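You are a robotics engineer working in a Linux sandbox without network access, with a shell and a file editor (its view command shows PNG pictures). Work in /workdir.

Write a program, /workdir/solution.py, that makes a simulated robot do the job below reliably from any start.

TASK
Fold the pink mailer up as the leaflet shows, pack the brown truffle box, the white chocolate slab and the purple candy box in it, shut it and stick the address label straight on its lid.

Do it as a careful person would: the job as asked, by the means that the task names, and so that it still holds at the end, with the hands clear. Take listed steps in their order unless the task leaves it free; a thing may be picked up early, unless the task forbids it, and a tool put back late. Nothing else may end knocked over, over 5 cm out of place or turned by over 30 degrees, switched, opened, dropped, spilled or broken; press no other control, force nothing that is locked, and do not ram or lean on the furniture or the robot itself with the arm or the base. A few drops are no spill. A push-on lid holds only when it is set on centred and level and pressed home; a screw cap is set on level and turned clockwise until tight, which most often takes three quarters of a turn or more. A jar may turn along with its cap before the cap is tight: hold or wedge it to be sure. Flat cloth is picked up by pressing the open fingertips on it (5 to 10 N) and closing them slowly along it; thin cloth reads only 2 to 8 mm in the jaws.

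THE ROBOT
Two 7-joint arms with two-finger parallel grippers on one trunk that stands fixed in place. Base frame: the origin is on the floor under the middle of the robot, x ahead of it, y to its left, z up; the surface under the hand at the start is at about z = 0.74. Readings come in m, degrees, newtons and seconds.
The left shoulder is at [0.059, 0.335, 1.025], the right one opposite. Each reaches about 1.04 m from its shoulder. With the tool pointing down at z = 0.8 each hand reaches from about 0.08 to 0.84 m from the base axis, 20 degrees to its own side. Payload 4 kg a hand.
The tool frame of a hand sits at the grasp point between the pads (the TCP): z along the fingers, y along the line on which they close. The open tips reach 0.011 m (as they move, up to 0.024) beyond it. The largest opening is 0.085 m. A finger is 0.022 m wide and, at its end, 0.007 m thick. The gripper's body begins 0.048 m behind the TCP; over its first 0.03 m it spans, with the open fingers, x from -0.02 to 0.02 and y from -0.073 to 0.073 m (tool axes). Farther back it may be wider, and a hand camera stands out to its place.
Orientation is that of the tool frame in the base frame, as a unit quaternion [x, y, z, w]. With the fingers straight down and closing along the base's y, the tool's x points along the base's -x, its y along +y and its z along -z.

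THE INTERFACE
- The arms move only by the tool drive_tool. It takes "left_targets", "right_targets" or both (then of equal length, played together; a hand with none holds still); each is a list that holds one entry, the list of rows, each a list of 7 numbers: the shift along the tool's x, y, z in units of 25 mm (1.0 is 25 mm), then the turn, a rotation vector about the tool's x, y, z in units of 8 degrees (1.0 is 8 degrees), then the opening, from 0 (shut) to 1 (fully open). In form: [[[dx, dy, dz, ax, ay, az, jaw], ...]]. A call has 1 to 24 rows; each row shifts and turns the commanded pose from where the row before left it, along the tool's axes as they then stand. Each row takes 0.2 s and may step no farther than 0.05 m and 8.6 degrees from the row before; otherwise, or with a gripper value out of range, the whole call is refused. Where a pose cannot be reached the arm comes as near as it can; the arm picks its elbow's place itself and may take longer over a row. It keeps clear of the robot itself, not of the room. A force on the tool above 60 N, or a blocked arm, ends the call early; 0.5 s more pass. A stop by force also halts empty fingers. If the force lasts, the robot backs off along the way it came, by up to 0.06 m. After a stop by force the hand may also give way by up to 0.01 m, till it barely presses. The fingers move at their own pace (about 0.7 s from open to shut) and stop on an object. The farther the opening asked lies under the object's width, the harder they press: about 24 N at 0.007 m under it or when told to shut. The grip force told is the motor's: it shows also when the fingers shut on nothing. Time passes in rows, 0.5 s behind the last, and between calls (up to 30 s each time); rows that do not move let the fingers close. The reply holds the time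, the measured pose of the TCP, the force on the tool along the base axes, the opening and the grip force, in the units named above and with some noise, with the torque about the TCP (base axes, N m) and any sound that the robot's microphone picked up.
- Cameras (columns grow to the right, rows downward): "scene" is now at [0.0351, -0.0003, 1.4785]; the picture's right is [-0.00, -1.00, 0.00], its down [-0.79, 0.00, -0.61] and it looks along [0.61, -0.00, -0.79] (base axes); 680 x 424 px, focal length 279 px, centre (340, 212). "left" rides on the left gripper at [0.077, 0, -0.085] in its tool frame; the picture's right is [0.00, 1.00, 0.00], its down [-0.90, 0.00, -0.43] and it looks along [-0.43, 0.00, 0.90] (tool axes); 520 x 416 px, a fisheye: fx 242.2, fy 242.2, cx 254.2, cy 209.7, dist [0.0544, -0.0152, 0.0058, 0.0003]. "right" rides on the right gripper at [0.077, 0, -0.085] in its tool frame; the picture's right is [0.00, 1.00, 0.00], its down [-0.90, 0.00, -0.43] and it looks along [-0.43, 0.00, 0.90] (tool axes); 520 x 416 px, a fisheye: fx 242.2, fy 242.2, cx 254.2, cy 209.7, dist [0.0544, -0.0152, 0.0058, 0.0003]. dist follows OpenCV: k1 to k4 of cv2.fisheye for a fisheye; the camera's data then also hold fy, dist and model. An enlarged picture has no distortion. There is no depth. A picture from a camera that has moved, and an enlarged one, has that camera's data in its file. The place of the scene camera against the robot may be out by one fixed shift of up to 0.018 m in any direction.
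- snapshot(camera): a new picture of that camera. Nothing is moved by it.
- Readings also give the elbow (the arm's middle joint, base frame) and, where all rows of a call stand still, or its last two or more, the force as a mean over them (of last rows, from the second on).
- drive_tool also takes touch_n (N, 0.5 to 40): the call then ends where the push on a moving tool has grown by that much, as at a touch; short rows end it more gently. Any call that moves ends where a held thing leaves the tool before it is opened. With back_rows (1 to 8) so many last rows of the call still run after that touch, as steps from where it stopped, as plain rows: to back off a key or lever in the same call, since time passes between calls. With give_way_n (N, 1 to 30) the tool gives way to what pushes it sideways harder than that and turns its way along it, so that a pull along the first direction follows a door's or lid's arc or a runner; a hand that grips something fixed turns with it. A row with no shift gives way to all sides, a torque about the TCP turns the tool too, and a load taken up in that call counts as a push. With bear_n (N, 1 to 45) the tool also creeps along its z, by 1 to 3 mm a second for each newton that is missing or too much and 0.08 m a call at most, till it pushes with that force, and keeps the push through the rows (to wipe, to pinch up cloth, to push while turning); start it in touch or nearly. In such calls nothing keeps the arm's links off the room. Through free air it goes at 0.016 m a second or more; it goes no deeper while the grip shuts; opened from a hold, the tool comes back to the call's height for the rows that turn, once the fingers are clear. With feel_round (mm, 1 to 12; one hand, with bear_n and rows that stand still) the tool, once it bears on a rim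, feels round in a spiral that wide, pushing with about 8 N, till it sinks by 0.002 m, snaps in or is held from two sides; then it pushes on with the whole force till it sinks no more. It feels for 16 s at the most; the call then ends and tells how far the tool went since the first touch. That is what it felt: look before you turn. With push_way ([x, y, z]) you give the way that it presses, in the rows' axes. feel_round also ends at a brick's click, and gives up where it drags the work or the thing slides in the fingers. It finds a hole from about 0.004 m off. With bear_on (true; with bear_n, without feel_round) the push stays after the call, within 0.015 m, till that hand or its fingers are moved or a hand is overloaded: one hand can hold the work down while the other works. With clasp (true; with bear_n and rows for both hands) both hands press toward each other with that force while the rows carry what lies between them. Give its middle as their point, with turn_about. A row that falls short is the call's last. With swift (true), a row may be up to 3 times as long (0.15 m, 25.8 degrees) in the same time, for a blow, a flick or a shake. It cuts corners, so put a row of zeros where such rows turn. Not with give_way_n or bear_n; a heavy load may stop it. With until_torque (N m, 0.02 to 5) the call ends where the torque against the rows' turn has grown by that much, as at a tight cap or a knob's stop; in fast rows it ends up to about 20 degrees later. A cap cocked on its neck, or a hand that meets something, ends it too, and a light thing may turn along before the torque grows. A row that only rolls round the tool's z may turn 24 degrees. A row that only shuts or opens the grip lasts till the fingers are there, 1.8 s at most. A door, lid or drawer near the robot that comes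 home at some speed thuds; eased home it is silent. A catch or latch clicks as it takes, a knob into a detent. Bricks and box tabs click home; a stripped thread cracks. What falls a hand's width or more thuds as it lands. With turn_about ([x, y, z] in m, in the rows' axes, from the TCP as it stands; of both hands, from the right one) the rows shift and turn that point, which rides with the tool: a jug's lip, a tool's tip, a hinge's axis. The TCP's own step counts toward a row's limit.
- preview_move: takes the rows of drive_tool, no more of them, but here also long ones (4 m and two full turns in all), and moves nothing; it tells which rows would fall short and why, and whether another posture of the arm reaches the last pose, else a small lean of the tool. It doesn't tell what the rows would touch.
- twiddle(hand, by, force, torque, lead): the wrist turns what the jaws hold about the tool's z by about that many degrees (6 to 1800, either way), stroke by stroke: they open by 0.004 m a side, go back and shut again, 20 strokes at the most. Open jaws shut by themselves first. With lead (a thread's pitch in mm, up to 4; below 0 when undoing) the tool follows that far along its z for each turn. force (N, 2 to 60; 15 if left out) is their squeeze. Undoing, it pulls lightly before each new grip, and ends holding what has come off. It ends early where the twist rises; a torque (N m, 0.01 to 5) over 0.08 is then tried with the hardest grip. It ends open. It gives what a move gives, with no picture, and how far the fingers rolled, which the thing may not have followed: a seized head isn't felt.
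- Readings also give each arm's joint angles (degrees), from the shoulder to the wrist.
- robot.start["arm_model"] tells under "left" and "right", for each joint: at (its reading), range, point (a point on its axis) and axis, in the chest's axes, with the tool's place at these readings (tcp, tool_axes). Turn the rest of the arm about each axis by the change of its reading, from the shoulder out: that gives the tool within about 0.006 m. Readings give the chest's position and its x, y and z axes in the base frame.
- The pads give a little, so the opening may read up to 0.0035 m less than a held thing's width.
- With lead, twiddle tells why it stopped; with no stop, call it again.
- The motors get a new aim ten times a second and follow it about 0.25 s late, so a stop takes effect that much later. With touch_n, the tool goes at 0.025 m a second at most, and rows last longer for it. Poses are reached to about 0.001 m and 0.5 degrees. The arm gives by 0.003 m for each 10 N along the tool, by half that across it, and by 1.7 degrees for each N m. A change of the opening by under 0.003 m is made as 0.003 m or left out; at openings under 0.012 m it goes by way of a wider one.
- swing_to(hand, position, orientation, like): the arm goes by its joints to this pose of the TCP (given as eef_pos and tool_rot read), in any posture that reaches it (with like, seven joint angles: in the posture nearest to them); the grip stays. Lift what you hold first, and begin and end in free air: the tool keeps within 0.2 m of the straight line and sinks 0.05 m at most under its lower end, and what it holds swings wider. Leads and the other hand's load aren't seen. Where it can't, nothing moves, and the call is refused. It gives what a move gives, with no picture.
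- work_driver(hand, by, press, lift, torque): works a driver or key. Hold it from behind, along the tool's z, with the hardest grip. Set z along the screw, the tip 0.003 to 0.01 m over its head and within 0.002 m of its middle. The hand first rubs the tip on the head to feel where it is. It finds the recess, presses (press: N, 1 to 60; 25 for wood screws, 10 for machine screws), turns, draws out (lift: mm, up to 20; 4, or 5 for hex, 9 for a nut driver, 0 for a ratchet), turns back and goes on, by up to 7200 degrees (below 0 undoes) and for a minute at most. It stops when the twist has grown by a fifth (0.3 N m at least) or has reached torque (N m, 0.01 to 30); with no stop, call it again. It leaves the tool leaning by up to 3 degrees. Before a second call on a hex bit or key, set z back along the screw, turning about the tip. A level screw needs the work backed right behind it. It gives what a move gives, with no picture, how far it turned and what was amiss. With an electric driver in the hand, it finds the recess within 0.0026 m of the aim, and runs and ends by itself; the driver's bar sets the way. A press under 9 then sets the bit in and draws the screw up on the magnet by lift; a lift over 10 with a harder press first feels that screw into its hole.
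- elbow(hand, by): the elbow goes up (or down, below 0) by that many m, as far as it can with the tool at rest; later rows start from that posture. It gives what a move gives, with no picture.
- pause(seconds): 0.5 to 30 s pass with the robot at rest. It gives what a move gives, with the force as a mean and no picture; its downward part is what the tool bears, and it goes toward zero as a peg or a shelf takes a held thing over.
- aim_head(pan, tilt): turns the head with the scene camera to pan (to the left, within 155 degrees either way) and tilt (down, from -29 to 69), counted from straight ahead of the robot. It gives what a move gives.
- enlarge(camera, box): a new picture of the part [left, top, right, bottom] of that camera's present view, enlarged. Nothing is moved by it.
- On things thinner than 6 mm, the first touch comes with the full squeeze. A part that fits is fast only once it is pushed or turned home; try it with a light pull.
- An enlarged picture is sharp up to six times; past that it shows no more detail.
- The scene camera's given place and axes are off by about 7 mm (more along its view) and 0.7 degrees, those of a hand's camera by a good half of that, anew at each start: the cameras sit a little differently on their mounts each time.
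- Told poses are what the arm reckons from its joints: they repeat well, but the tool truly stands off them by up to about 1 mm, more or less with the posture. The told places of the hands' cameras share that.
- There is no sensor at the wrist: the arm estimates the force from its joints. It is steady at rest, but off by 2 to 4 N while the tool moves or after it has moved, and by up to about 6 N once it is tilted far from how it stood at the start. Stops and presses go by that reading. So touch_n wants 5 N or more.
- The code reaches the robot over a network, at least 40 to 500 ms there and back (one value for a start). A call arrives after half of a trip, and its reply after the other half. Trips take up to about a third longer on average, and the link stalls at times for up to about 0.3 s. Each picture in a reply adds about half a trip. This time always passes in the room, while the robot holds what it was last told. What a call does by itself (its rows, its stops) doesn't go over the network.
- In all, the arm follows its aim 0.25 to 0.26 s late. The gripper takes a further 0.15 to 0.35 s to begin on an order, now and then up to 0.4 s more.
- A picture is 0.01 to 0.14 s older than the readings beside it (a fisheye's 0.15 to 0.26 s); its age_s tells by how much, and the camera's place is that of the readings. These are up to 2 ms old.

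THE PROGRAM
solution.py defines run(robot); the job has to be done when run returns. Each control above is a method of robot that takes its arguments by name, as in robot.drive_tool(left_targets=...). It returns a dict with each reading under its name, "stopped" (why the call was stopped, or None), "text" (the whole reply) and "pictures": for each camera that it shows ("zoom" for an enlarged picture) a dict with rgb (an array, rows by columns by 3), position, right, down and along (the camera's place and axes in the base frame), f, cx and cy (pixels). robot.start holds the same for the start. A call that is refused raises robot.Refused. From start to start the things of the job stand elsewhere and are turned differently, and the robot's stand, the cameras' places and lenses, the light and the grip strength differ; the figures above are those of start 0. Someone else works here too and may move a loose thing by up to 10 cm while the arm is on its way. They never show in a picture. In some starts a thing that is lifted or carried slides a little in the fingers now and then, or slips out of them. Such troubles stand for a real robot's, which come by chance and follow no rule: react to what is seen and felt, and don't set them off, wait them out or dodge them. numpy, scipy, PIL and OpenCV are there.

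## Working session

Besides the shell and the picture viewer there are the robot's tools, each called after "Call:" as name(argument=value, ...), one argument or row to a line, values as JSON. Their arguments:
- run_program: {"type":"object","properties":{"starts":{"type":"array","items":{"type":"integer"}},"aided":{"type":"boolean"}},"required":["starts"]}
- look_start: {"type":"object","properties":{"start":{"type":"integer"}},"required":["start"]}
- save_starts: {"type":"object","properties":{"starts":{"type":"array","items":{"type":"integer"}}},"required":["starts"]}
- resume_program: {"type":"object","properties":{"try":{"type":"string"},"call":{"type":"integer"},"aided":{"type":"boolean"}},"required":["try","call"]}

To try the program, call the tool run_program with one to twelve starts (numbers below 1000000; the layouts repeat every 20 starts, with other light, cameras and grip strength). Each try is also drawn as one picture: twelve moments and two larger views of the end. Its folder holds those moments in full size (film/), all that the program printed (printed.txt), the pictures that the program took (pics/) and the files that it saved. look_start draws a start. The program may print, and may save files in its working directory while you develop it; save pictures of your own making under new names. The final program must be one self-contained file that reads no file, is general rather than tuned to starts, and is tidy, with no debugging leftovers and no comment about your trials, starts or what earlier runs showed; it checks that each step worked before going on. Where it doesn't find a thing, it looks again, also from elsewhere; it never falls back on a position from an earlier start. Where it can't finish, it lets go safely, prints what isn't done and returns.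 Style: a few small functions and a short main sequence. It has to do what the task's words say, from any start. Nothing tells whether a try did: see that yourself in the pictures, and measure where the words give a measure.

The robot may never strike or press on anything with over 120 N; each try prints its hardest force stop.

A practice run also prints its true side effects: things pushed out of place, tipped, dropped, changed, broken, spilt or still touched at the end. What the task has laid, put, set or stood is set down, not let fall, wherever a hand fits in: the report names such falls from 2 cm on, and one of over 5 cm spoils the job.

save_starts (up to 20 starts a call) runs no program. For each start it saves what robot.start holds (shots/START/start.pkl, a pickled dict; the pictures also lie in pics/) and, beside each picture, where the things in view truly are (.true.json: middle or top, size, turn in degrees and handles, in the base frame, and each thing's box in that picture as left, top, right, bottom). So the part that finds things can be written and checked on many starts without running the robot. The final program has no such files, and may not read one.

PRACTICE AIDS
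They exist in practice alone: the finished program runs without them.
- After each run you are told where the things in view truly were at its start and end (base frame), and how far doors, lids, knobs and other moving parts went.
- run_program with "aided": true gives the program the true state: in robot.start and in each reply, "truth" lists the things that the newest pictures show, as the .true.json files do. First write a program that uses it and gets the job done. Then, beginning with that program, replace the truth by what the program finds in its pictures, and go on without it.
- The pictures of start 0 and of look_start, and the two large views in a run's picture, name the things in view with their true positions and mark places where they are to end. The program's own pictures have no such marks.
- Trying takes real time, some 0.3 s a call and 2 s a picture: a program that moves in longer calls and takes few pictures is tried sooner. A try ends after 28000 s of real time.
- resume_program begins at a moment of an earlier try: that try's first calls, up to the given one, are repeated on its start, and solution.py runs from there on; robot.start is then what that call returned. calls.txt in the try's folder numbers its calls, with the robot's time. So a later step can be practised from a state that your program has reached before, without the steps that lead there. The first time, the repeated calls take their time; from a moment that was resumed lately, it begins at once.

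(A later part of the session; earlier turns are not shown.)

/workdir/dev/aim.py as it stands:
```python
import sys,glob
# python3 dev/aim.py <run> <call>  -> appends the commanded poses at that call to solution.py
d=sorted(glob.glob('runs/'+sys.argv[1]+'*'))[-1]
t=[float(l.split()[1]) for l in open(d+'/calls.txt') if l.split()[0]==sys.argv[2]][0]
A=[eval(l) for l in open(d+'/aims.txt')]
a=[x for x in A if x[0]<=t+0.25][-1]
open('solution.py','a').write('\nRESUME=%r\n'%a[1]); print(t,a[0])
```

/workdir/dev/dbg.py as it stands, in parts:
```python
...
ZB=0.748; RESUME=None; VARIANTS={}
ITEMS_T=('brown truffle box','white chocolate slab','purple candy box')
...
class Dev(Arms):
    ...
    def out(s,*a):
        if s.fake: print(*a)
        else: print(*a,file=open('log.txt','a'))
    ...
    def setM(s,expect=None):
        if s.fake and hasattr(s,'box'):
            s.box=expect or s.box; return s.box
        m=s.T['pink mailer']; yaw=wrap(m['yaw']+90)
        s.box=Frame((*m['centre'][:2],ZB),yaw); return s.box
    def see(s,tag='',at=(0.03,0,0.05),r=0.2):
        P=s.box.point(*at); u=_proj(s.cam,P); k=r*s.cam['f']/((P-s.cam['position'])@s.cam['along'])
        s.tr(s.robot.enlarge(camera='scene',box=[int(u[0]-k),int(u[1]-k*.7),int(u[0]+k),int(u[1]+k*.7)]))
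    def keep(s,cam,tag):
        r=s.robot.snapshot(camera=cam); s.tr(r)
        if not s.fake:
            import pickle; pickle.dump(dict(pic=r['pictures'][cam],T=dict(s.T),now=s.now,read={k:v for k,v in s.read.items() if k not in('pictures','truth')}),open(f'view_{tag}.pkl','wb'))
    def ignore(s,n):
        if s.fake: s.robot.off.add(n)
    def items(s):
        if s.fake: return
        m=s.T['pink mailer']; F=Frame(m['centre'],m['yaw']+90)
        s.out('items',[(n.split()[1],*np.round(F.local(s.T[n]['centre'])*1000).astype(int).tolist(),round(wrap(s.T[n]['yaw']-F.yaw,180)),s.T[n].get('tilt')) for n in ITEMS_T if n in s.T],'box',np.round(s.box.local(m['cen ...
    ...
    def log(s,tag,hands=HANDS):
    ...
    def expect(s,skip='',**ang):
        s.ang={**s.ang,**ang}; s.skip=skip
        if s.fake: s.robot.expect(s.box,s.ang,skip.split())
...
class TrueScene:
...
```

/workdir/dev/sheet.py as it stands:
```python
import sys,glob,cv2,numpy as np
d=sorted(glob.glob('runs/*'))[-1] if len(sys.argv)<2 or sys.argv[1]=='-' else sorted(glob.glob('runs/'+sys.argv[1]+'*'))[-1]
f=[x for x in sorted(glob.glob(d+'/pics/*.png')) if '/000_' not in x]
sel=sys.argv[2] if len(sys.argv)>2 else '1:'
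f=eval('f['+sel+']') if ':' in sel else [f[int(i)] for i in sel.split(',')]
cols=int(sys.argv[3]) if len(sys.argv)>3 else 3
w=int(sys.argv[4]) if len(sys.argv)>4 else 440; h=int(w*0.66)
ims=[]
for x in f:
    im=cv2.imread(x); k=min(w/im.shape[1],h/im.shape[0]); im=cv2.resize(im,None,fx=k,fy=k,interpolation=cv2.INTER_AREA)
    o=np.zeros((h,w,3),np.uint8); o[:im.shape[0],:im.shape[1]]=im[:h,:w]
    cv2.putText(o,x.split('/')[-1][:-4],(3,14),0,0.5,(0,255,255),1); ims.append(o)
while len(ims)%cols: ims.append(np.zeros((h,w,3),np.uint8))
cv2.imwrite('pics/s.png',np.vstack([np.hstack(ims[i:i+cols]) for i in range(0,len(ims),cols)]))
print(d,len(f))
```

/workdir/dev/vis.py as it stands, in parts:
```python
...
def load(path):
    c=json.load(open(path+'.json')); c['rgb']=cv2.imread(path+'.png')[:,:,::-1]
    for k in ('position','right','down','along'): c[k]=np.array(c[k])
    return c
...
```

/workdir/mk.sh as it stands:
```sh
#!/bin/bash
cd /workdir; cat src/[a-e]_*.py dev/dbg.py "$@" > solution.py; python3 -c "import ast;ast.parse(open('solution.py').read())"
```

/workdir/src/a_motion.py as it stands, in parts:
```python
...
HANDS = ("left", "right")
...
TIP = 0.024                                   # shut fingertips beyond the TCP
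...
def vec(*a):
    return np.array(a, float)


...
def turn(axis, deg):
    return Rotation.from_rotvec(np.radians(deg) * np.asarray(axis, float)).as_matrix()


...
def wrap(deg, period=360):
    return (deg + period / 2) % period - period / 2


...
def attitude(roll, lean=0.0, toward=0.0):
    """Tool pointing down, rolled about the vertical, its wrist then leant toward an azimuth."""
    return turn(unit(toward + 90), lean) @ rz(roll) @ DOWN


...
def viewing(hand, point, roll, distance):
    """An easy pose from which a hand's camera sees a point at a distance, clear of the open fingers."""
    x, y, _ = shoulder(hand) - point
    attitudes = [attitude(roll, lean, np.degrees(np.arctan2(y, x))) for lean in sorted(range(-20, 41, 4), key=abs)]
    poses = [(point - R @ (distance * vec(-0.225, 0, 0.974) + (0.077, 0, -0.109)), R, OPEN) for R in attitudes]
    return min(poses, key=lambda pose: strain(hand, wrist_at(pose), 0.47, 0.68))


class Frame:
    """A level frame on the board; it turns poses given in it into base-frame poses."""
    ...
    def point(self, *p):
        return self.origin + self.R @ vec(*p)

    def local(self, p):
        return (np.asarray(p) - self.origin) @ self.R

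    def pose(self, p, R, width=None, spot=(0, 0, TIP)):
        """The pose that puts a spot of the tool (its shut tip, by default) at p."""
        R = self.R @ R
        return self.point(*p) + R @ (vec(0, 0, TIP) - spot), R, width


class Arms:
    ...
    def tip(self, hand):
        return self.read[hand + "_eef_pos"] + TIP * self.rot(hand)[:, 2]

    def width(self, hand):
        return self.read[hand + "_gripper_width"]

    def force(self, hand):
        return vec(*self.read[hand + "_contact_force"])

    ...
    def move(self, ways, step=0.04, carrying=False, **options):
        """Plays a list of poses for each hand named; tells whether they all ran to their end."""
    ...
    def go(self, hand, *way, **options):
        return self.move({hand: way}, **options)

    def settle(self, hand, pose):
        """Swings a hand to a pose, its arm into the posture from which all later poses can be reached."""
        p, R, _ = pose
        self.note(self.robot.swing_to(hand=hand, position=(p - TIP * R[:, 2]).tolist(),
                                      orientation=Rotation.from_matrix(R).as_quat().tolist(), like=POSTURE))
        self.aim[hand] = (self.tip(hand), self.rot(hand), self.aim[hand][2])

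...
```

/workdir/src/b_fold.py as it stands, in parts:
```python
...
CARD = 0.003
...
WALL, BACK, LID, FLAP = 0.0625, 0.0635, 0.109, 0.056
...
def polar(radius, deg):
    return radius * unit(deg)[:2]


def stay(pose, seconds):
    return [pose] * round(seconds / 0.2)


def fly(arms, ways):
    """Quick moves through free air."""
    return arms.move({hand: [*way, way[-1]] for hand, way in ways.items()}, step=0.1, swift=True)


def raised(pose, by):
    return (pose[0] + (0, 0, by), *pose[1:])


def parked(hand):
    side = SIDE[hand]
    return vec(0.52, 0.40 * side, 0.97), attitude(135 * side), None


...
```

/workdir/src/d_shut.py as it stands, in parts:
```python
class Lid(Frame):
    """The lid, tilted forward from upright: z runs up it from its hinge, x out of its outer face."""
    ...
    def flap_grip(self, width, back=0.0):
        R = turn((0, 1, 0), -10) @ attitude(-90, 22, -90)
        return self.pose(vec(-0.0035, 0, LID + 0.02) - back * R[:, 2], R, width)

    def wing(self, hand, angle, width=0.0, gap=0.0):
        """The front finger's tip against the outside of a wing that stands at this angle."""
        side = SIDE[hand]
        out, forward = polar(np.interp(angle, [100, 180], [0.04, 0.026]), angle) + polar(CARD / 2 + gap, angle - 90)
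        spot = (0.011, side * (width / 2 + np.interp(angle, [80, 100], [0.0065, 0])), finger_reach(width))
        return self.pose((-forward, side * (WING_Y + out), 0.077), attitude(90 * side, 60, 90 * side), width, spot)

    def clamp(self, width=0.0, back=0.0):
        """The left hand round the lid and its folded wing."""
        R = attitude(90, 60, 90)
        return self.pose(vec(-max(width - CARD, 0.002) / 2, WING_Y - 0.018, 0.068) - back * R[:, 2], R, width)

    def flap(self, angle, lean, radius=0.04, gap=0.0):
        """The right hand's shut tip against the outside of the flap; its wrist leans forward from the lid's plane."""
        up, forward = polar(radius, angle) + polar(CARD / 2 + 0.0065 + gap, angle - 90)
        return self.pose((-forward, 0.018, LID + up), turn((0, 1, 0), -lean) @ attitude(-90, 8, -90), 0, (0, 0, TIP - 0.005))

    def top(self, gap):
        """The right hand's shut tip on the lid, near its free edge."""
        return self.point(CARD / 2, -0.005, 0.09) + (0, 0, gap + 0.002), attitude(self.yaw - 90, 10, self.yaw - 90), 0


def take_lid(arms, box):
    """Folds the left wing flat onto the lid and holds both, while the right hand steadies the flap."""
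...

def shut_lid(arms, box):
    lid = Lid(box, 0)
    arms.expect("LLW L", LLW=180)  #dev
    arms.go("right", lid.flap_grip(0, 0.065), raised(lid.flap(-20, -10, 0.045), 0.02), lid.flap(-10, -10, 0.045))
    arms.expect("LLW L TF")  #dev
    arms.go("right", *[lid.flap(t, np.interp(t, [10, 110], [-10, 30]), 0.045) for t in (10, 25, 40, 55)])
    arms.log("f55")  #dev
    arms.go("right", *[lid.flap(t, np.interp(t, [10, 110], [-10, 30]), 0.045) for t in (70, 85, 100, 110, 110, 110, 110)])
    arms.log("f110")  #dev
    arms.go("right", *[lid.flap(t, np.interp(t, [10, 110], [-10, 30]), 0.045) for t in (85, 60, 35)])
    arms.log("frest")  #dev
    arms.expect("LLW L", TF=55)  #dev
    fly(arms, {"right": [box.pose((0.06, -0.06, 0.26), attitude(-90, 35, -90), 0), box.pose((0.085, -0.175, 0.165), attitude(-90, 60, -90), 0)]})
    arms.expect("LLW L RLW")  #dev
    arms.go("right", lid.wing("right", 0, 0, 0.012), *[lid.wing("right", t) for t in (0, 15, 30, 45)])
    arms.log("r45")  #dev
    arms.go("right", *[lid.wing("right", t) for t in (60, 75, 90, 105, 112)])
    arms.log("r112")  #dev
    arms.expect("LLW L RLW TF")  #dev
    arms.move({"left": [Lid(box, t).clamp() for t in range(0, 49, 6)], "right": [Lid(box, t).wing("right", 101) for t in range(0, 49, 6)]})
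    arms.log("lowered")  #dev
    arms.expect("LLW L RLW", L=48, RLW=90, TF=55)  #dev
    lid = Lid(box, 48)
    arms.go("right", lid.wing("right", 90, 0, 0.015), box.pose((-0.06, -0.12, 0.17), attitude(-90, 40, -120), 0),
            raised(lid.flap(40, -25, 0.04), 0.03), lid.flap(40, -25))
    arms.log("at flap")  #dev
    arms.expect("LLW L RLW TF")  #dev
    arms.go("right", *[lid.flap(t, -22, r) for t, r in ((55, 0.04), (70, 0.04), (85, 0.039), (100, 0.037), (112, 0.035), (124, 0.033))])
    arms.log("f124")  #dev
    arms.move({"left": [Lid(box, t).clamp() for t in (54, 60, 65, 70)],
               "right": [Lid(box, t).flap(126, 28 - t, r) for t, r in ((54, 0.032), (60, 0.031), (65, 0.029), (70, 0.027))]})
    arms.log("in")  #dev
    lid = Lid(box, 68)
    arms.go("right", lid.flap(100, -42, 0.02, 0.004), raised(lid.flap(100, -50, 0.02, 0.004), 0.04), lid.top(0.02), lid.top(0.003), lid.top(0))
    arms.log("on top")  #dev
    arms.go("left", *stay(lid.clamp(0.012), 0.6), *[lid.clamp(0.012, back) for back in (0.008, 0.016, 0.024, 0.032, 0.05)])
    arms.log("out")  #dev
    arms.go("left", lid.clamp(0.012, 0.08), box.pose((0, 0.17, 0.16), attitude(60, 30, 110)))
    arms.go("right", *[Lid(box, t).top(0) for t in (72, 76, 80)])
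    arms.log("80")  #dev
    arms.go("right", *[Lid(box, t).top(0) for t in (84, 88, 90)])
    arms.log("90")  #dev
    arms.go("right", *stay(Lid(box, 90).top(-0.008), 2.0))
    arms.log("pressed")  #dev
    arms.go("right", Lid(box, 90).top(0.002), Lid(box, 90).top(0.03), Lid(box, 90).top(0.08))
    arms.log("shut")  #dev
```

```bash
cd /workdir; tail -18 runs/042_start11/log.txt | cut -c1-200 | sed 's/ [LR][BF]E=\(89\|90\)//g; s/ [LR]OW=90//g'; python3 dev/sheet.py 042 -5: 3 600
```

```text
f55      t340 l 53,64,132 F-4,2,7 w6.1 r 27,19,203 F8,-0,5 w0.0 | d1,-1,2 y1 BW=90 FW=90 LIW=96 LLW=172 LWT=83 TF=51
f110     t342 l 55,64,132 F1,-1,7 w6.1 r 14,19,162 F1,-1,5 w0.0 | d1,-1,2 y1 tilt1 BW=90 LIW=96 LLW=172 LWT=83 RWT=93 TF=109
frest    t344 l 56,64,132 F1,-0,8 w6.1 r 37,19,209 F1,-2,0 w0.0 | d1,-1,2 y1 BW=90 FW=90 LIW=96 LLW=172 LWT=83 TF=57
r45      t349 l 55,64,132 F0,0,8 w6.1 r 36,-118,131 F6,-1,1 w0.0 | d0,0,1 y0 LIW=96 LLW=172 LWT=83 RIW=87 RLW=43 RWT=93 TF=57 bw~90
r112     t350 l 55,64,132 F1,-0,8 w6.1 r 21,-75,132 F2,-4,0 w0.0 | d0,0,2 y0 LIW=96 LLW=172 LWT=83 RIW=87 RLW=111 RWT=93 TF=57 bw~89
lowered  t356 l 5,66,111 F4,-2,3 w6.1 r -20,-81,80 F4,-1,4 w0.0 | d3,2,1 y2 LIW=96 LLW=172 LWT=83 L=45 RIW=87 RLW=99 RWT=93 bw~112
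at flap  t360 l 5,66,110 F3,-1,2 w6.1 r -63,19,142 F1,0,2 w0.0 | d3,2,1 y2 BW=91 FW=90 LIW=96 LLW=172 LWT=83 L=46 RLW=88 TF=57
f124     t362 l 5,65,110 F3,-2,2 w6.1 r -37,19,101 F-3,-0,7 w0.0 | d5,2,1 y3 FW=90 LIW=96 LLW=172 LWT=83 L=47 RLW=88 RWT=93 TF=118 bw~112
in       t363 l -4,67,88 F8,-1,4 w6.1 r -45,19,67 F-3,-2,3 w0.0 | d13,6,1 y7 FW=90 LIW=96 LLW=172 LWT=83 L=68 RLW=88 TF=107 bw~122
on top   t366 l -7,66,86 F6,0,1 w6.1 r -26,-4,103 F2,-1,7 w0.0 | d10,5,1 y7 FW=90 LIW=96 LLW=172 LWT=83 L=69 RLW=89 RWT=93 TF=104 bw~123
out      t369 l -32,108,95 F3,1,-2 w11.5 r -26,-5,102 F3,-2,5 w0.0 | d10,6,1 y7 FW=90 LIW=96 LLW=103 LWT=83 L=70 RLW=89 RWT=93 TF=104 bw~123
80       t373 l -2,171,159 F1,0,-0 w11.5 r -31,-4,83 F4,-2,4 w0.0 | d10,6,1 y7 FW=90 LLW=103 LWT=83 L=80 RIW=87 RLW=89 RWT=93 TF=98 bw~128
90       t375 l -3,171,159 F1,0,-0 w11.5 r -32,-4,79 F2,-4,28 w0.0 | d10,6,1 y7 FW=90 LLW=104 LWT=83 L=82 RIW=87 RLW=89 RWT=93 TF=97 bw~128
pressed  t378 l -2,171,159 F1,0,-0 w11.5 r -33,-4,75 F-3,-6,35 w0.0 | d10,6,1 y7 FW=90 LLW=112 LWT=83 L=84 RIW=87 RLW=89 RWT=93 TF=95 bw~129
shut     t379 l -2,171,159 F1,0,-0 w11.5 r -33,-5,147 F1,-2,2 w0.0 | d10,6,1 y7 FW=89 LLW=114 LWT=83 L=84 RIW=87 RLW=89 RWT=93 TF=95 bw~129
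look     t383 l 25,6,164 F-0,-1,0 w85.1 r 2,-290,221 F1,-1,2 w0.0 | d0,0,1 y0 BW=91 FW=89 LIW=96 LLW=114 LWT=83 L=84 RLW=89 RWT=93 TF=95
items [('truffle', 1, -57, 11, -1, 0), ('chocolate', 9, 55, 10, -5, 0), ('candy', 4, 1, 11, 0, 0)] box [0. 0. 1.] 0.0
look     t385 l 25,5,164 F0,1,0 w85.1 r -106,-351,158 F3,-1,0 w85.1 | d0,0,1 y0 BW=91 FW=89 LIW=96 LLW=114 LWT=83 L=84 RLW=89 RWT=93 TF=95
runs/042_start11 5
```

View /workdir/pics/s.png

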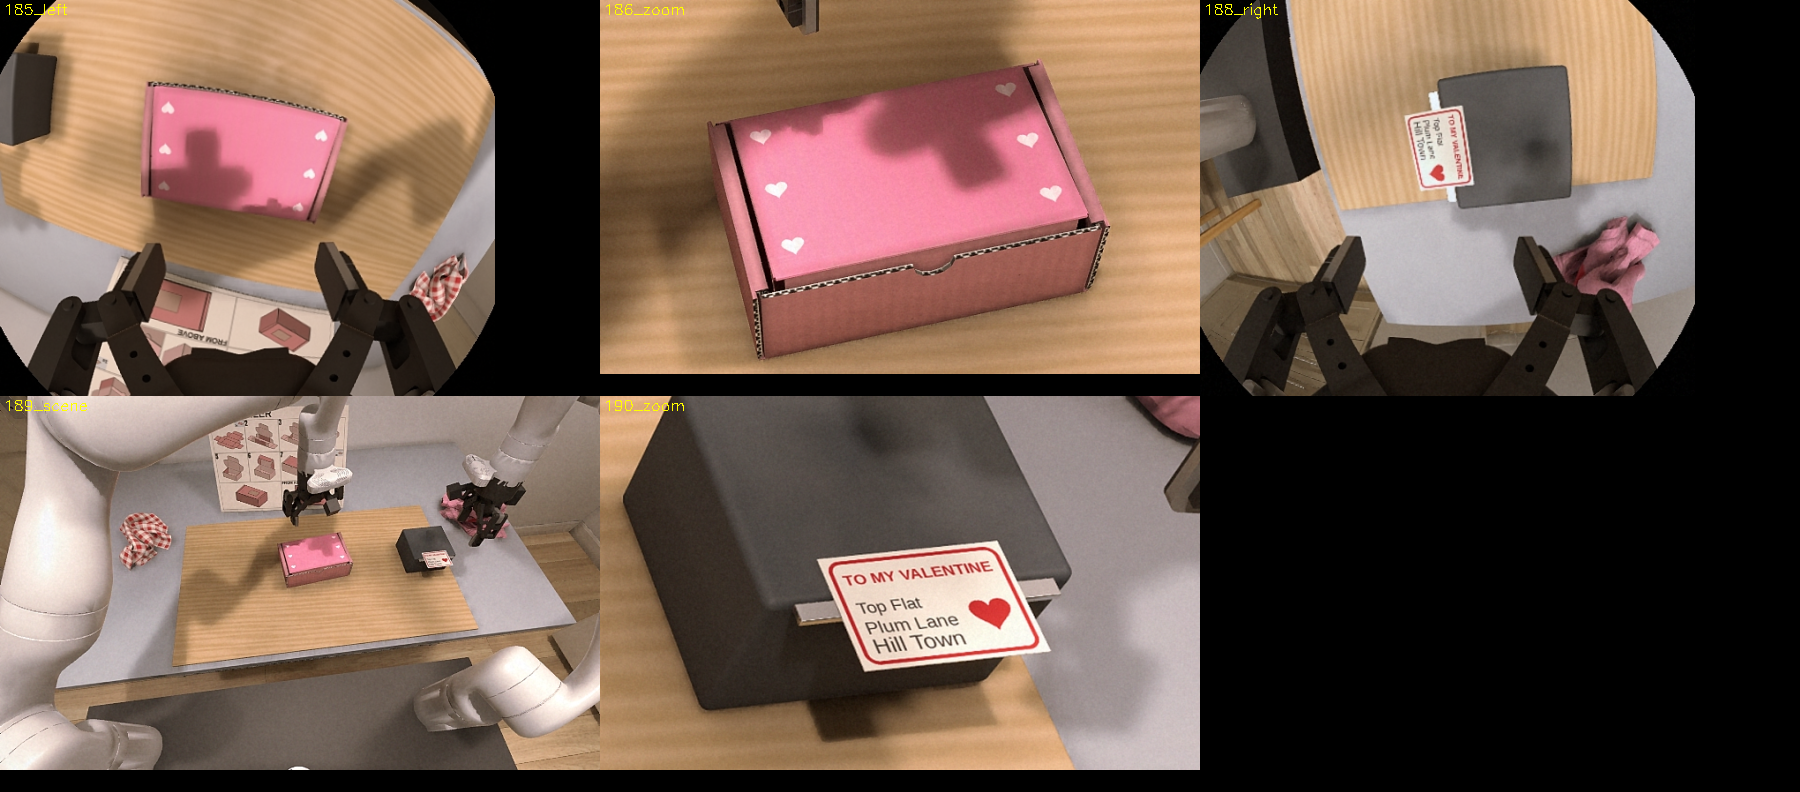

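```bash
cd /workdir
cat > src/a_see.py <<'E'


def project(pic, points):
    """Pixels of base-frame points in a hand camera's fisheye picture."""
    x, y, z = np.moveaxis((np.asarray(points) - pic["position"]) @ np.stack([pic["right"], pic["down"], pic["along"]], 1), -1, 0)
    radius = np.hypot(x, y) + 1e-12
    angle = np.arctan2(radius, z)
    scale = angle * np.polyval([*pic["dist"][::-1], 1], angle ** 2) / radius
    return np.stack([pic["cx"] + pic["f"] * scale * x, pic["cy"] + pic["fy"] * scale * y], -1)
E
python3 - <<'E'
import pickle,numpy as np,cv2
exec(open('src/a_see.py').read())
d=pickle.load(open('runs/042_start11/view_label.pkl','rb')); p=d['pic']; L=np.array(d['T']['address label']['centre'])
def top(p,c,z,r,s):
    g=np.arange(r,-r,-s); P=np.stack([*np.broadcast_arrays(c[0]+g[:,None],c[1]+g[None,:]),np.full((len(g),len(g)),z)],-1)
    u=project(p,P).astype(np.float32); return cv2.remap(p['rgb'],u[...,0],u[...,1],cv2.INTER_CUBIC)[...,::-1].copy()
im=top(p,L,.8235,.07,.0002)
for k in range(-6,7):
    cv2.line(im,(0,350+k*50),(14,350+k*50),(0,255,0),1); cv2.line(im,(350+k*50,0),(350+k*50,14),(0,255,0),1)
d=pickle.load(open('runs/042_start11/view_shut.pkl','rb')); p=d['pic']
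# leaflet, unwarped
cam=dict(p); H=700; f=900
a=np.array([0.461+.265,-.12-.075,.80])-p['position']; a/=np.linalg.norm(a); r=np.cross(a,(0,0,1)); r/=np.linalg.norm(r); dn=np.cross(a,r)
g=(np.arange(H)-H/2)/f; P=p['position']+a+g[None,:,None]*r+g[:,None,None]*dn
u=project(p,P).astype(np.float32); im2=cv2.remap(p['rgb'],u[...,0],u[...,1],cv2.INTER_CUBIC)[...,::-1]
s=cv2.imread('runs/042_start11/pics/161_zoom.png') if 0 else None
cv2.imwrite('pics/s.png',np.hstack([im[:700,:700],im2]))
print(d['T']['label feeder'],L)
E
```

```text
{'name': 'label feeder', 'centre': [0.472, -0.439, 0.785], 'size': [0.12, 0.118, 0.075], 'yaw': -90.0, 'tilt': 0, 'foot_top_z': [0.748, 0.823]} [ 0.414 -0.439  0.823]
```

View /workdir/pics/s.png

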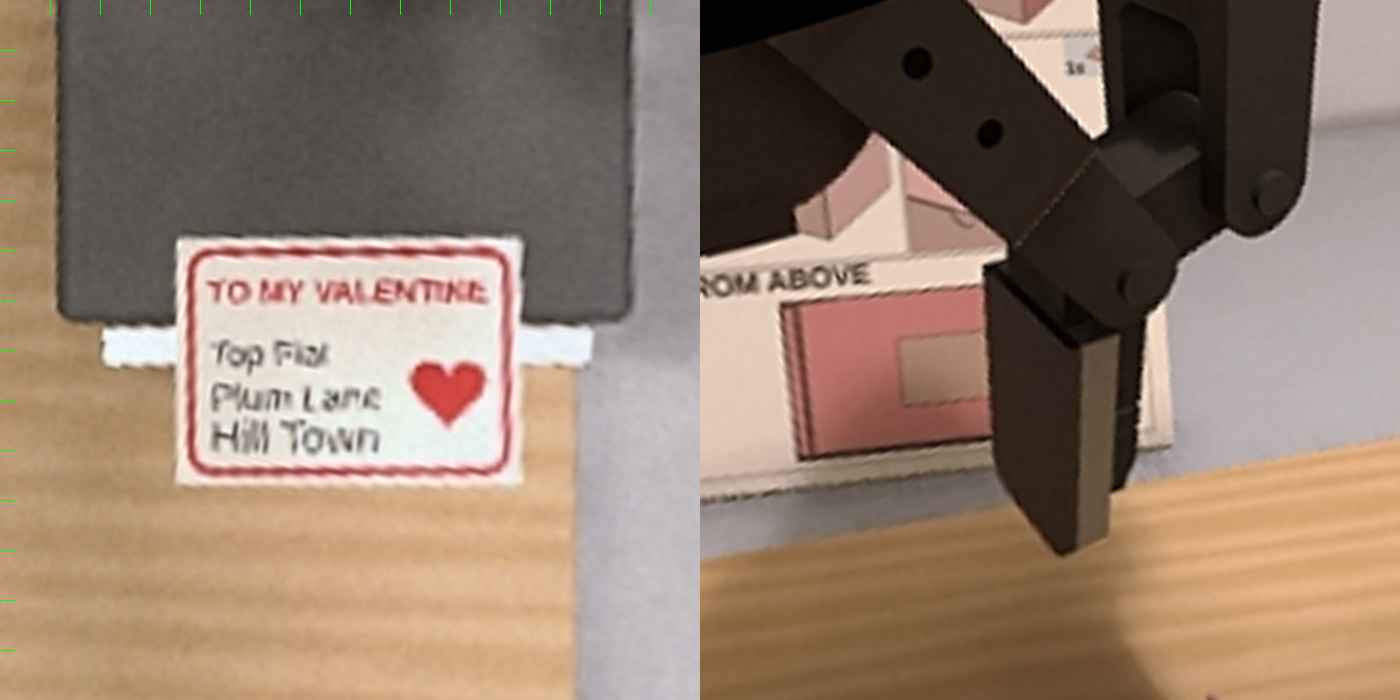

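```bash
cd /workdir; python3 - <<'E'
s=open('src/d_shut.py').read()
s=s.replace('''    def flap(self, angle, lean, radius=0.04, gap=0.0):
        """The right hand's shut tip against the outside of the flap; its wrist leans forward from the lid's plane."""
        up, forward = polar(radius, angle) + polar(CARD / 2 + 0.0065 + gap, angle - 90)
        return self.pose((-forward, 0.018, LID + up), turn((0, 1, 0), -lean) @ attitude(-90, 8, -90), 0, (0, 0, TIP - 0.005))
''','''    def flap(self, angle, lean, radius=0.04, gap=0.0):
        """The right hand's shut tip against the outside of the flap; its wrist leans forward from the lid's plane."""
        up, forward = polar(radius, angle) + polar(CARD / 2 + gap, angle - 90)
        edge = np.interp(angle - lean, [75, 105], [0.011, -0.011]) if angle - lean > 45 else 0.011
        return self.pose((-forward, 0.042, LID + up), turn((0, 1, 0), -lean) @ attitude(0, 6, -90), 0, (edge, 0, TIP))
''')
s=s.replace("        edge = np.interp(angle - lean, [75, 105], [0.011, -0.011]) if angle - lean > 45 else 0.011\n","        edge = np.interp(angle - lean, [75, 105], [0.011, -0.011])\n")
s=s.replace("attitude(self.yaw - 90, 10, self.yaw - 90), 0","attitude(self.yaw, 8, self.yaw - 90), 0")
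i=s.index('def shut_lid'); j=s.index('    arms.expect("LLW L", TF=55)')
s=s[:i]+'''def shut_lid(arms, box):
    lid = Lid(box, 0)
    arms.expect("LLW L", LLW=180)  #dev
    fly(arms, {"right": [lid.flap_grip(0, 0.07), raised(lid.flap(-20, -14, 0.045), 0.04)]})
    arms.expect("LLW L TF")  #dev
    arms.go("right", *[lid.flap(t, np.interp(t, [10, 60, 110], [-14, -5, 10]), 0.045)
                       for t in (-10, 10, 25, 40, 55, 70, 85, 100, 110, 110, 110, 110, 85, 60, 35)])
    arms.log("frest")  #dev
'''+s[j:]
s=s.replace('box.pose((0.06, -0.06, 0.26), attitude(-90, 35, -90), 0)','box.pose((0.05, -0.06, 0.26), attitude(-60, 30, -90), 0)')
i=s.index('    arms.go("right", lid.wing("right", 90, 0, 0.015)'); j=s.index('    arms.log("on top")')
s=s[:i]+'''    arms.go("right", lid.wing("right", 90, 0, 0.015), lid.wing("right", 80, 0, 0.025))
    fly(arms, {"right": [box.pose((-0.03, -0.11, 0.17), attitude(-50, 30, -90), 0), raised(lid.flap(40, -32), 0.025)]})
    arms.log("at flap")  #dev
    arms.expect("LLW L RLW TF")  #dev
    arms.go("right", *[lid.flap(t, -28, r) for t, r in ((40, 0.04), (55, 0.04), (70, 0.04), (85, 0.038), (100, 0.036), (110, 0.034), (120, 0.032))])
    arms.log("f120")  #dev
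    arms.move({"left": [Lid(box, t).clamp() for t in (54, 60, 65, 69)],
               "right": [Lid(box, t).flap(a, 18 - t, r) for t, a, r in ((54, 120, 0.031), (60, 120, 0.029), (65, 117, 0.026), (69, 112, 0.022))]})
    arms.log("in")  #dev
    lid = Lid(box, 68)
    arms.go("right", lid.flap(100, -52, 0.016, 0.004), raised(lid.flap(100, -56, 0.016, 0.004), 0.035), lid.top(0.02), lid.top(0.003), lid.top(0))
'''+s[j:]
s=s.replace('lid.clamp(0.012, 0.08), box.pose((0, 0.17, 0.16), attitude(60, 30, 110))','box.pose((-0.02, 0.14, 0.12), attitude(60, 50, 100)), box.pose((0, 0.18, 0.16), attitude(50, 25, 100))')
open('src/d_shut.py','w').write(s)
E
cat > src/e_label.py <<'E'


LABEL = (0.05, 0.07)


def label_grip(label, pitch, width, back=0.0, up=0.0):
    """The right hand on the label's near right corner, reaching in from the right."""
    R = attitude(0, 90 - pitch, -90)
    return label.pose(vec(-0.02, -0.024, up) - back * R[:, 2], R, width)
E
cat > dev/e7.py <<'E'
def lab(a,tag,F):
    t=a.T['address label']; a.out('  label',tag,'t%.0f'%a.read['clock'],np.round(F.local(t['centre'])*1000,1),'yaw',wrap(t['yaw']+90-F.yaw),'tilt',t.get('tilt'),t.get('foot_top_z'),'address label' in a.now,'R',np.round(F.local(a.tip('right'))*1000),np.round(a.force('right')),'w%.1f'%(a.width('right')*1000),'feeder',a.T['label feeder']['centre'])
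def run(robot):
    a=Dev(robot); sc=TrueScene(a)
    if a.fake:
        for h in HANDS: a.settle(h,parked(h))
        robot.off|=set(ITEMS_T); a.box=Frame((0.47,sc.middle[1],ZB),0)
        fly(a,{'left':[viewing('left',a.box.point(0,0,.03),10,.27)]})
    box=a.box
    if not a.fake:
        f=lambda y,z,w=0: box.pose((.005,y,z),attitude(0,22,-90),w)
        a.go('left',f(.06,.10),*stay(f(.06,.10),.6),f(.058,.04),f(.058,.016)); a.log('on slab')
        a.go('left',f(.04,.016),f(.04,.05),f(.04,.13),step=.015); a.items(); a.log('dragged')
        box=a.setM()
    take_lid(a,box)
    shut_lid(a,box); a.expect('',L=90,TF=90,LLW=90,RLW=90); box=a.setM()
    L=Frame((*a.T['address label']['centre'][:2],.8235),0); a.ignore('address label')
    fly(a,{'right':[raised(label_grip(L,50,.02,.05),.1),label_grip(L,10,.02,.05)]})
    a.go('right',label_grip(L,10,.02,.02),label_grip(L,10,.02)); lab(a,'round',L); a.see(at=box.local(L.origin),r=.1)
    a.go('right',*stay(label_grip(L,10,0),1.0)); lab(a,'pinched',L)
    for d in ((-.003,0,.005),(-.01,0,.012),(-.02,0,.025),(-.03,0,.05)):
        a.go('right',label_grip(Frame(L.point(*d),0),10,0),step=.01); lab(a,str(d),L)
        if d[2] in (.012,.05): a.see(at=box.local(L.point(*d)),r=.1)
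    G=Frame(box.point(.002,-.018,.0668),box.yaw); a.expect('L')
    a.go('right',label_grip(G,28,0,0,.06),step=.03); lab(a,'over',G); a.see(at=(0,-.02,.09),r=.12)
    for up in (.03,.018,.009):
        a.go('right',label_grip(G,28,0,0,up),step=.01); lab(a,'up%.3f'%up,G)
    a.see(at=(0,-.02,.07),r=.12)
    f=lambda x,y,z: G.pose((x,y,z),attitude(0,22,90),0)
    a.go('left',f(0,.024,.06),f(0,.024,.012),f(0,.024,-.004)); lab(a,'pressed',G); a.log('pressed')
    a.go('right',*stay(label_grip(G,28,.008,0,.012),.8)); lab(a,'opened',G); a.see(at=(0,-.02,.07),r=.12)
    for b in (.008,.018,.04):
        a.go('right',G.pose((-.02,-.024-b,.012),attitude(0,62,-90)),step=.006); lab(a,'back%.3f'%b,G)
    a.see(at=(0,-.02,.07),r=.12)
    a.go('right',G.pose((-.02,-.15,.08),attitude(0,40,-90)))
    a.go('left',f(0,-.03,-.004),f(0,-.03,.03),step=.01); lab(a,'wiped',G)
    fly(a,{'left':[viewing('left',box.point(0,0,.06),box.yaw+10,.2)]}); a.keep('left','labelled'); lab(a,'end',G); a.log('end')
    a.see(at=(0,-.02,.07),r=.12)
E
./mk.sh dev/e7.py; python3 dev/fake.py 11,0,12,19,8,14 -l
```

```text
time [87, 87, 88, 87, 88, 87]
shut_lid:744 | left knuckle-LOW 0 ALL
shut_lid:744 | left knuckle-LWT 0 ALL
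top:867 | right j7 margin 0 ALL
top:867 | right IK -94 [19, 0, 11]
top:867 | right elbow z 840 ALL
top:868 | right j7 margin 0 [0, 11, 14, 8, 12]
top:868 | right elbow z 821 ALL
top:868 | right tip-label feeder 8 ALL
top:868 | right link-label feeder 3 ALL
top:869 | right j7 margin 1 [0, 11, 14]
top:869 | right elbow z 823 ALL
top:869 | right link-label feeder 3 ALL
top:871 | right j7 margin 0 [19, 0, 11, 14]
top:871 | right elbow z 825 ALL
top:871 | right link-label feeder 4 ALL
top:874 | right elbow z 841 ALL
top:882 | right tip-RLW 2 ALL
top:882 | right tip-RWT 2 ALL
top:882 | right tip-RIW 2 ALL
top:882 | right tip-ROW 2 ALL
shut_lid:744 | left j4 margin 3 [0, 14]
shut_lid:746 | left j4 margin 4 [0, 14]
shut_lid:715 | right IK -65 [12, 8]
shut_lid:715 | right j4 margin 0 [8, 12]
shut_lid:715 | right j4 2 [8, 12]
shut_lid:717 | right j4 19 [8, 12]
top:867 | right j6 margin 0 [19]
top:868 | right IK -40 [19]
top:868 | right j6 margin 0 [19]
top:869 | right IK -15 [19]
top:869 | right j6 margin 0 [19]
top:871 | right IK -10 [19]
```

```bash
cd /workdir; sed -i 's/attitude(0, 90 - pitch, -90)/attitude(-180, 90 - pitch, -90)/' src/e_label.py; sed -i 's/attitude(0,62,-90)/attitude(-180,62,-90)/; s/attitude(0,40,-90)/attitude(-180,40,-90)/' dev/e7.py
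sed -i 's/raised(lid.flap(-20, -14, 0.045), 0.04)/raised(lid.flap(-10, 0, 0.045, 0.004), 0.025)/; s/np.interp(t, \[10, 60, 110\], \[-14, -5, 10\])/np.interp(t, [60, 110], [0, 10])/; s/lid.flap_grip(0, 0.07)/lid.flap_grip(0, 0.06)/' src/d_shut.py
./mk.sh dev/e7.py; python3 dev/fake.py 11,0,12,19,8,14 -l; python3 dev/fake.py 11 -v | grep -E "top:86[6-9]|top:87[0-4]"
```

```text
time [88, 87, 88, 88, 88, 87]
shut_lid:744 | left knuckle-LOW 0 ALL
shut_lid:744 | left knuckle-LWT 0 ALL
top:868 | right tip-label feeder 8 ALL
top:868 | right link-label feeder 3 ALL
top:869 | right link-label feeder 3 ALL
top:871 | right link-label feeder 4 ALL
top:882 | right tip-RLW 2 ALL
top:882 | right tip-RWT 2 ALL
top:882 | right tip-RIW 2 ALL
top:882 | right tip-ROW 2 ALL
shut_lid:744 | left j4 margin 3 [0, 14]
shut_lid:746 | left j4 margin 4 [0, 14]
top:867 | right IK -15 [19]
top:867 | right j6 margin 0 [19]
25 61 top:867 {'right': [-67, 78, -22, 64, -22, 107, 55]}
26 62 top:868 {'right': [-67, 76, -24, 74, -22, 98, 57]}
27 64 top:869 {'right': [-67, 76, -24, 74, -22, 98, 56]}
28 65 top:871 {'right': [-67, 76, -25, 75, -22, 98, 56]}
29 66 top:871 {'right': [-68, 75, -25, 76, -21, 98, 56]}
30 67 top:871 {'right': [-70, 73, -26, 78, -21, 98, 56]}
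31 68 top:871 {'right': [-72, 70, -28, 81, -20, 98, 54]}
32 71 top:874 {'right': [-45, 53, -40, 113, -40, 47, 48]}
top:868 | right tip-label feeder 8 ALL
top:869 | right link-label feeder 3 ALL
```

```bash
cd /workdir; sed -i 's/attitude(-180, 90 - pitch, -90)/attitude(-190, 90 - pitch, -100)/' src/e_label.py; sed -i 's/attitude(-180,62,-90)/attitude(-190,62,-100)/' dev/e7.py
./mk.sh dev/e7.py; python3 dev/fake.py 11,0,12,19,8,14 -l;  python3 dev/aim.py 040_start11 120
```

```text
time [88, 88, 88, 88, 88, 88]
shut_lid:744 | left knuckle-LOW 0 ALL
shut_lid:744 | left knuckle-LWT 0 ALL
top:868 | right tip-label feeder 9 ALL
top:869 | right tip-label feeder 8 ALL
top:882 | right tip-RLW 1 ALL
top:882 | right tip-RWT 2 ALL
top:882 | right tip-RIW 2 ALL
top:882 | right tip-ROW 2 ALL
shut_lid:744 | left j4 margin 3 [0, 14]
shut_lid:746 | left j4 margin 4 [0, 14]
319.9 319.6
```

Call:
resume_program(
  try="040_start11",
  call=120,
  aided=true,
)

```text
start 11: the program ran to its end; ended at 420 s after 55 calls; force stops 0; side effects: gift label is still touched; picture: runs/043_start11/film.png
truly, at the start (base frame, m): pink mailer middle [0.426, -0.143, 0.749], turned -50.0 degrees; brown truffle box middle [0.445, 0.264, 0.757], turned 51.0 degrees; pink mailer inside top [0.429, -0.14, 0.751], turned -50.0 degrees; white chocolate slab middle [0.294, 0.257, 0.756], turned -83.0 degrees; purple candy box middle [0.598, 0.162, 0.757], turned 147.0 degrees; address label middle [0.413, -0.44, 0.824], turned -90.0 degrees; pink mailer right outer wall middle [0.506, -0.239, 0.749], turned to 0.0 degrees (shut 90.0, open 0.0); pink mailer right back ear middle [0.566, -0.176, 0.749], turned to 0.0 degrees (shut 90.0, open 0.0); pink mailer right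 wall top middle [0.528, -0.266, 0.749], turned to -0.0 degrees (shut 90.0, open 0.0); pink mailer right inner wall middle [0.55, -0.292, 0.749], turned to -0.0 degrees (shut 90.0, open 0.0); parcel board middle [0.46, -0.12, 0.744], turned -90.0 degrees; pink mailer back wall middle [0.494, -0.086, 0.749], turned to -0.0 degrees (shut 90.0, open 0.0); pink mailer right front ear middle [0.433, -0.287, 0.749], turned to -0.0 degrees (shut 90.0, open 0.0); pink mailer front wall middle [0.359, -0.199, 0.749], turned to 0.0 degrees (shut 90.0, open 0.0); pink mailer right lid wing middle [0.628, -0.112, 0.749], turned to 0.0 degrees (shut 90.0, open 0.0); pink mailer lid middle [0.56, -0.031, 0.749], turned to 0.0 degrees (shut 90.0, open 0.0)
truly, at the end (base frame, m): pink mailer middle [0.439, -0.07, 0.749], turned -81.0 degrees; brown truffle box middle [0.447, -0.087, 0.76], turned 9.0 degrees; pink mailer inside top [0.443, -0.069, 0.751], turned -81.0 degrees; white chocolate slab middle [0.439, -0.005, 0.759], turned -171.0 degrees; purple candy box middle [0.443, -0.046, 0.76], turned 9.0 degrees; address label middle [0.438, -0.267, 0.866], turned -58.0 degrees; pink mailer lid middle [0.449, -0.068, 0.844], turned to 54.5 degrees (shut 90.0, open 0.0); pink mailer tuck flap middle [0.377, -0.079, 0.875], turned to 33.7 degrees (shut 90.0, open 0.0); pink mailer right lid wing middle [0.471, -0.168, 0.854], turned to -31.5 degrees (shut 90.0, open 0.0); pink mailer right wall top middle [0.453, -0.159, 0.812], turned to 94.6 degrees (shut 90.0, open 0.0); pink mailer back wall middle [0.495, -0.061, 0.781], turned to 90.7 degrees (shut 90.0, open 0.0); pink mailer right outer wall middle [0.453, -0.162, 0.781], turned to 89.6 degrees (shut 90.0, open 0.0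); pink mailer left lid wing middle [0.436, 0.036, 0.848], turned to -11.8 degrees (shut 90.0, open 0.0); pink mailer front wall middle [0.384, -0.078, 0.781], turned to 91.0 degrees (shut 90.0, open 0.0); pink mailer left wall top middle [0.426, 0.019, 0.812], turned to 94.2 degrees (shut 90.0, open 0.0); parcel board middle [0.461, -0.12, 0.744], turned -90.0 degrees
truly, parts that move: pink mailer right outer wall turns from 90 (shut) to 0 (open) degrees: 0 at the start, 0 to 89.6 on the way, 89.6 at the end; pink mailer right back ear turns from 90 (shut) to 0 (open) degrees: 0 at the start, 0 to 0 on the way, 0 at the end; pink mailer right wall top turns from 90 (shut) to 0 (open) degrees: -0 at the start, -0 to 96.6 on the way, 94.6 at the end; pink mailer right inner wall turns from 90 (shut) to 0 (open) degrees: -0 at the start, -0 to 86.7 on the way, 84.8 at the end; pink mailer back wall turns from 90 (shut) to 0 (open) degrees: -0 at the start, -0 to 91.3 on the way, 90.7 at the end; pink mailer right front ear turns from 90 (shut) to 0 (open) degrees: -0 at the start, -0 to 89.5 on the way, 89.5 at the end; pink mailer front wall turns from 90 (shut) to 0 (open) degrees: 0 at the start, 0 to 91.2 on the way, 91 at the end; pink mailer right lid wing turns from 90 (shut) to 0 (open) degrees: 0 at the start, -67.1 to 4.9 on the way, -31.5 at the end
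```

```bash
cd /workdir; cat > lg.sh <<'E'
#!/bin/bash
cut -c1-220 runs/$1*/log.txt | sed 's/ [LR][BF]E=\(89\|90\)//g; s/ [LR]OW=\(89\|90\)//g; s/ [LR]\(IW\|WT\)=[0-9]*//g; s/ bw~[0-9]*//'
E
chmod +x lg.sh; ./lg.sh 043 | grep -v "^w45\|^w105\|^let go\|^r45\|^flap"; python3 dev/sheet.py 043 -9: 3 600
```

```text
on slab  t325 l 2,59,20 F-4,-1,11 w0.0 r 47,-282,221 F3,-2,2 w0.0 | d2,-1,1 y0 BW=86 FW=90 L=-12
items [('truffle', 3, -56, 11, -2, 0), ('chocolate', 8, 45, 9, -6, 0), ('candy', 6, 2, 11, -1, 0)] box [ 4. -3.  2.] 1.0
dragged  t328 l 4,41,129 F-0,-0,1 w0.0 r 47,-282,221 F3,-1,2 w0.0 | d4,-3,2 y1 BW=88 FW=90 L=-3 TF=63
clamped  t341 l 55,64,126 F3,-0,-1 w0.0 r 53,-0,187 F2,-1,2 w0.0 | d-18,-37,1 y10 BW=91 TF=73
frest    t350 l 55,65,126 F1,0,-0 w0.0 r 43,43,211 F1,-3,0 w0.0 | d-18,-37,1 y10 BW=90 TF=82
r112     t356 l 55,65,125 F0,-0,-1 w0.0 r 21,-74,132 F3,-5,3 w0.0 | d-50,23,1 y4 BW=91 RLW=4 TF=82
lowered  t362 l 2,64,111 F-0,-1,6 w0.0 r -19,-81,93 F4,-3,28 w0.0 | d-52,23,2 y3 BW=91 LLW=-14 L=76 RLW=-13
at flap  t366 l 5,66,112 F3,2,8 w0.0 r -54,43,168 F3,-1,2 w0.0 | d-52,19,5 y2 tilt2 BW=91 FW=90 LLW=-13 L=74 TF=79
f120     t368 l 5,65,112 F3,2,7 w0.0 r -43,42,102 F2,-2,3 w0.0 | d-52,19,5 y2 tilt2 BW=91 FW=90 LLW=-13 L=74 TF=79
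in       t370 l -11,66,113 F3,7,42 w0.0 r -51,44,86 F9,-4,17 w0.0 | d-53,21,21 y2 tilt12 BW=91 FW=90 LLW=-21 L=88 RLW=-24 TF=15
on top   t372 l -10,64,109 F4,-2,40 w0.0 r -26,-5,109 F-0,-4,18 w0.0 | d-51,19,31 y3 tilt19 BW=91 LLW=-21 L=88 RLW=-25
out      t374 l -31,108,105 F6,2,22 w9.1 r -25,-3,106 F1,-0,14 w0.0 | d-51,20,29 y4 tilt17 BW=91 LLW=-21 L=88 RLW=-25
80       t378 l -2,180,159 F0,-0,-1 w12.0 r -32,-4,84 F2,-0,6 w0.0 | d-50,15,1 y4 BW=91 FW=90 L=69 RLW=-12 TF=34
90       t380 l -2,180,159 F0,-0,-1 w12.0 r -34,-4,69 F1,-2,7 w0.0 | d-50,15,1 y4 BW=91 FW=90 L=85 RLW=-23 TF=34
pressed  t383 l -2,180,159 F0,-0,-1 w12.0 r -34,-4,67 F-1,-3,22 w0.0 | d-50,15,1 y4 BW=91 FW=90 L=87 RLW=-24 TF=31
shut     t384 l -2,180,159 F0,-0,-1 w12.0 r -33,-4,148 F1,-2,1 w0.0 | d-50,15,2 y4 BW=91 FW=90 LLW=-10 L=53 RLW=-11 TF=33
  label round t389 [ 0.   0.  -0.5] yaw 0.0 tilt 0 [0.823, 0.824] True R [-20. -22.  -1.] [ 1. -0.  2.] w20.0 feeder [0.472, -0.44, 0.785]
  label pinched t391 [0.  1.  1.5] yaw 0.0 tilt 0 [0.823, 0.827] True R [-20. -23.   2.] [ 2. -2.  7.] w0.8 feeder [0.472, -0.44, 0.785]
  label (-0.003, 0, 0.005) t392 [-2.   0.   2.5] yaw 0.0 tilt 4 [0.823, 0.83] True R [-23. -23.   4.] [ 4.  1. -0.] w0.3 feeder [0.472, -0.44, 0.785]
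  label (-0.01, 0, 0.012) t393 [-10.    0.    6.5] yaw 0.0 tilt 10 [0.823, 0.836] True R [-30. -23.  11.] [ 2. -2.  1.] w0.3 feeder [0.472, -0.44, 0.785]
  label (-0.02, 0, 0.025) t395 [-20.   -1.   16.5] yaw 1.0 tilt 14 [0.831, 0.85] True R [-40. -24.  24.] [ 5. -0. -0.] w0.3 feeder [0.472, -0.44, 0.785]
  label (-0.03, 0, 0.05) t396 [-31.    0.   42.5] yaw 1.0 tilt 14 [0.856, 0.875] True R [-51. -23.  49.] [ 3. -1. -2.] w0.3 feeder [0.472, -0.44, 0.785]
  label over t400 [-3.1 -6.  39.2] yaw 3.0 tilt 43 [0.828, 0.88] True R [-20. -23.  59.] [ 1. -0.  0.] w0.3 feeder [0.472, -0.44, 0.785]
  label up0.030 t402 [ 0.1 -4.3 13.2] yaw 2.0 tilt 33 [0.807, 0.849] True R [-20. -23.  29.] [ 3. -1.  3.] w0.3 feeder [0.472, -0.44, 0.785]
  label up0.018 t403 [ 0.1 -4.3  2.2] yaw 2.0 tilt 32 [0.796, 0.838] True R [-20. -23.  17.] [1. 1. 3.] w0.3 feeder [0.472, -0.44, 0.785]
  label up0.009 t404 [ 0.1 -4.3 -6.8] yaw 2.0 tilt 33 [0.787, 0.829] True R [-20. -23.   9.] [ 2. -1.  3.] w0.3 feeder [0.472, -0.44, 0.785]
  label pressed t407 [-0.  -5.3 -9.8] yaw 2.0 tilt 33 [0.784, 0.827] True R [-20. -24.   6.] [ 2. -3. -6.] w0.3 feeder [0.472, -0.44, 0.785]
pressed  t407 l 2,5,89 F-4,13,47 w0.0 r -18,-42,73 F2,-4,-7 w0.3 | d14,38,1 y2 BW=90 FW=90 L=74 RLW=-28 TF=36
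  label opened t409 [-0.1 -6.3 -8.8] yaw 2.0 tilt 32 [0.786, 0.827] True R [-20. -25.   6.] [  2.  -5. -13.] w3.2 feeder [0.472, -0.44, 0.785]
  label back0.008 t410 [-0.4 -9.2 -7.8] yaw 2.0 tilt 31 [0.788, 0.827] True R [-20. -28.   7.] [  4.   7. -17.] w5.6 feeder [0.472, -0.44, 0.785]
  label back0.018 t411 [ -1.9 -26.2  -8.8] yaw 2.0 tilt 47 [0.779, 0.832] True R [-21. -41.  13.] [ 2. -2. -0.] w8.3 feeder [0.472, -0.44, 0.785]
  label back0.040 t413 [ -2.1 -40.2   3.2] yaw 2.0 tilt 24 [0.801, 0.836] True R [-20. -63.  12.] [3. 2. 1.] w8.0 feeder [0.472, -0.44, 0.785]
  label wiped t418 [  -4.  -142.4   51.2] yaw 26.0 tilt 67 [0.83, 0.902] True R [ -20. -149.   80.] [ 1. -0.  1.] w8.0 feeder [0.472, -0.44, 0.785]
  label end t419 [  -4.  -142.4   51.2] yaw 27.0 tilt 67 [0.83, 0.902] True R [ -20. -149.   80.] [ 2. -1.  2.] w8.0 feeder [0.472, -0.44, 0.785]
end      t419 l 30,6,144 F0,-2,0 w84.8 r -18,-167,146 F2,-2,2 w8.0 | d16,36,1 y4 BW=91 FW=91 LLW=-12 L=54 RLW=-32 TF=34
runs/043_start11 9
```

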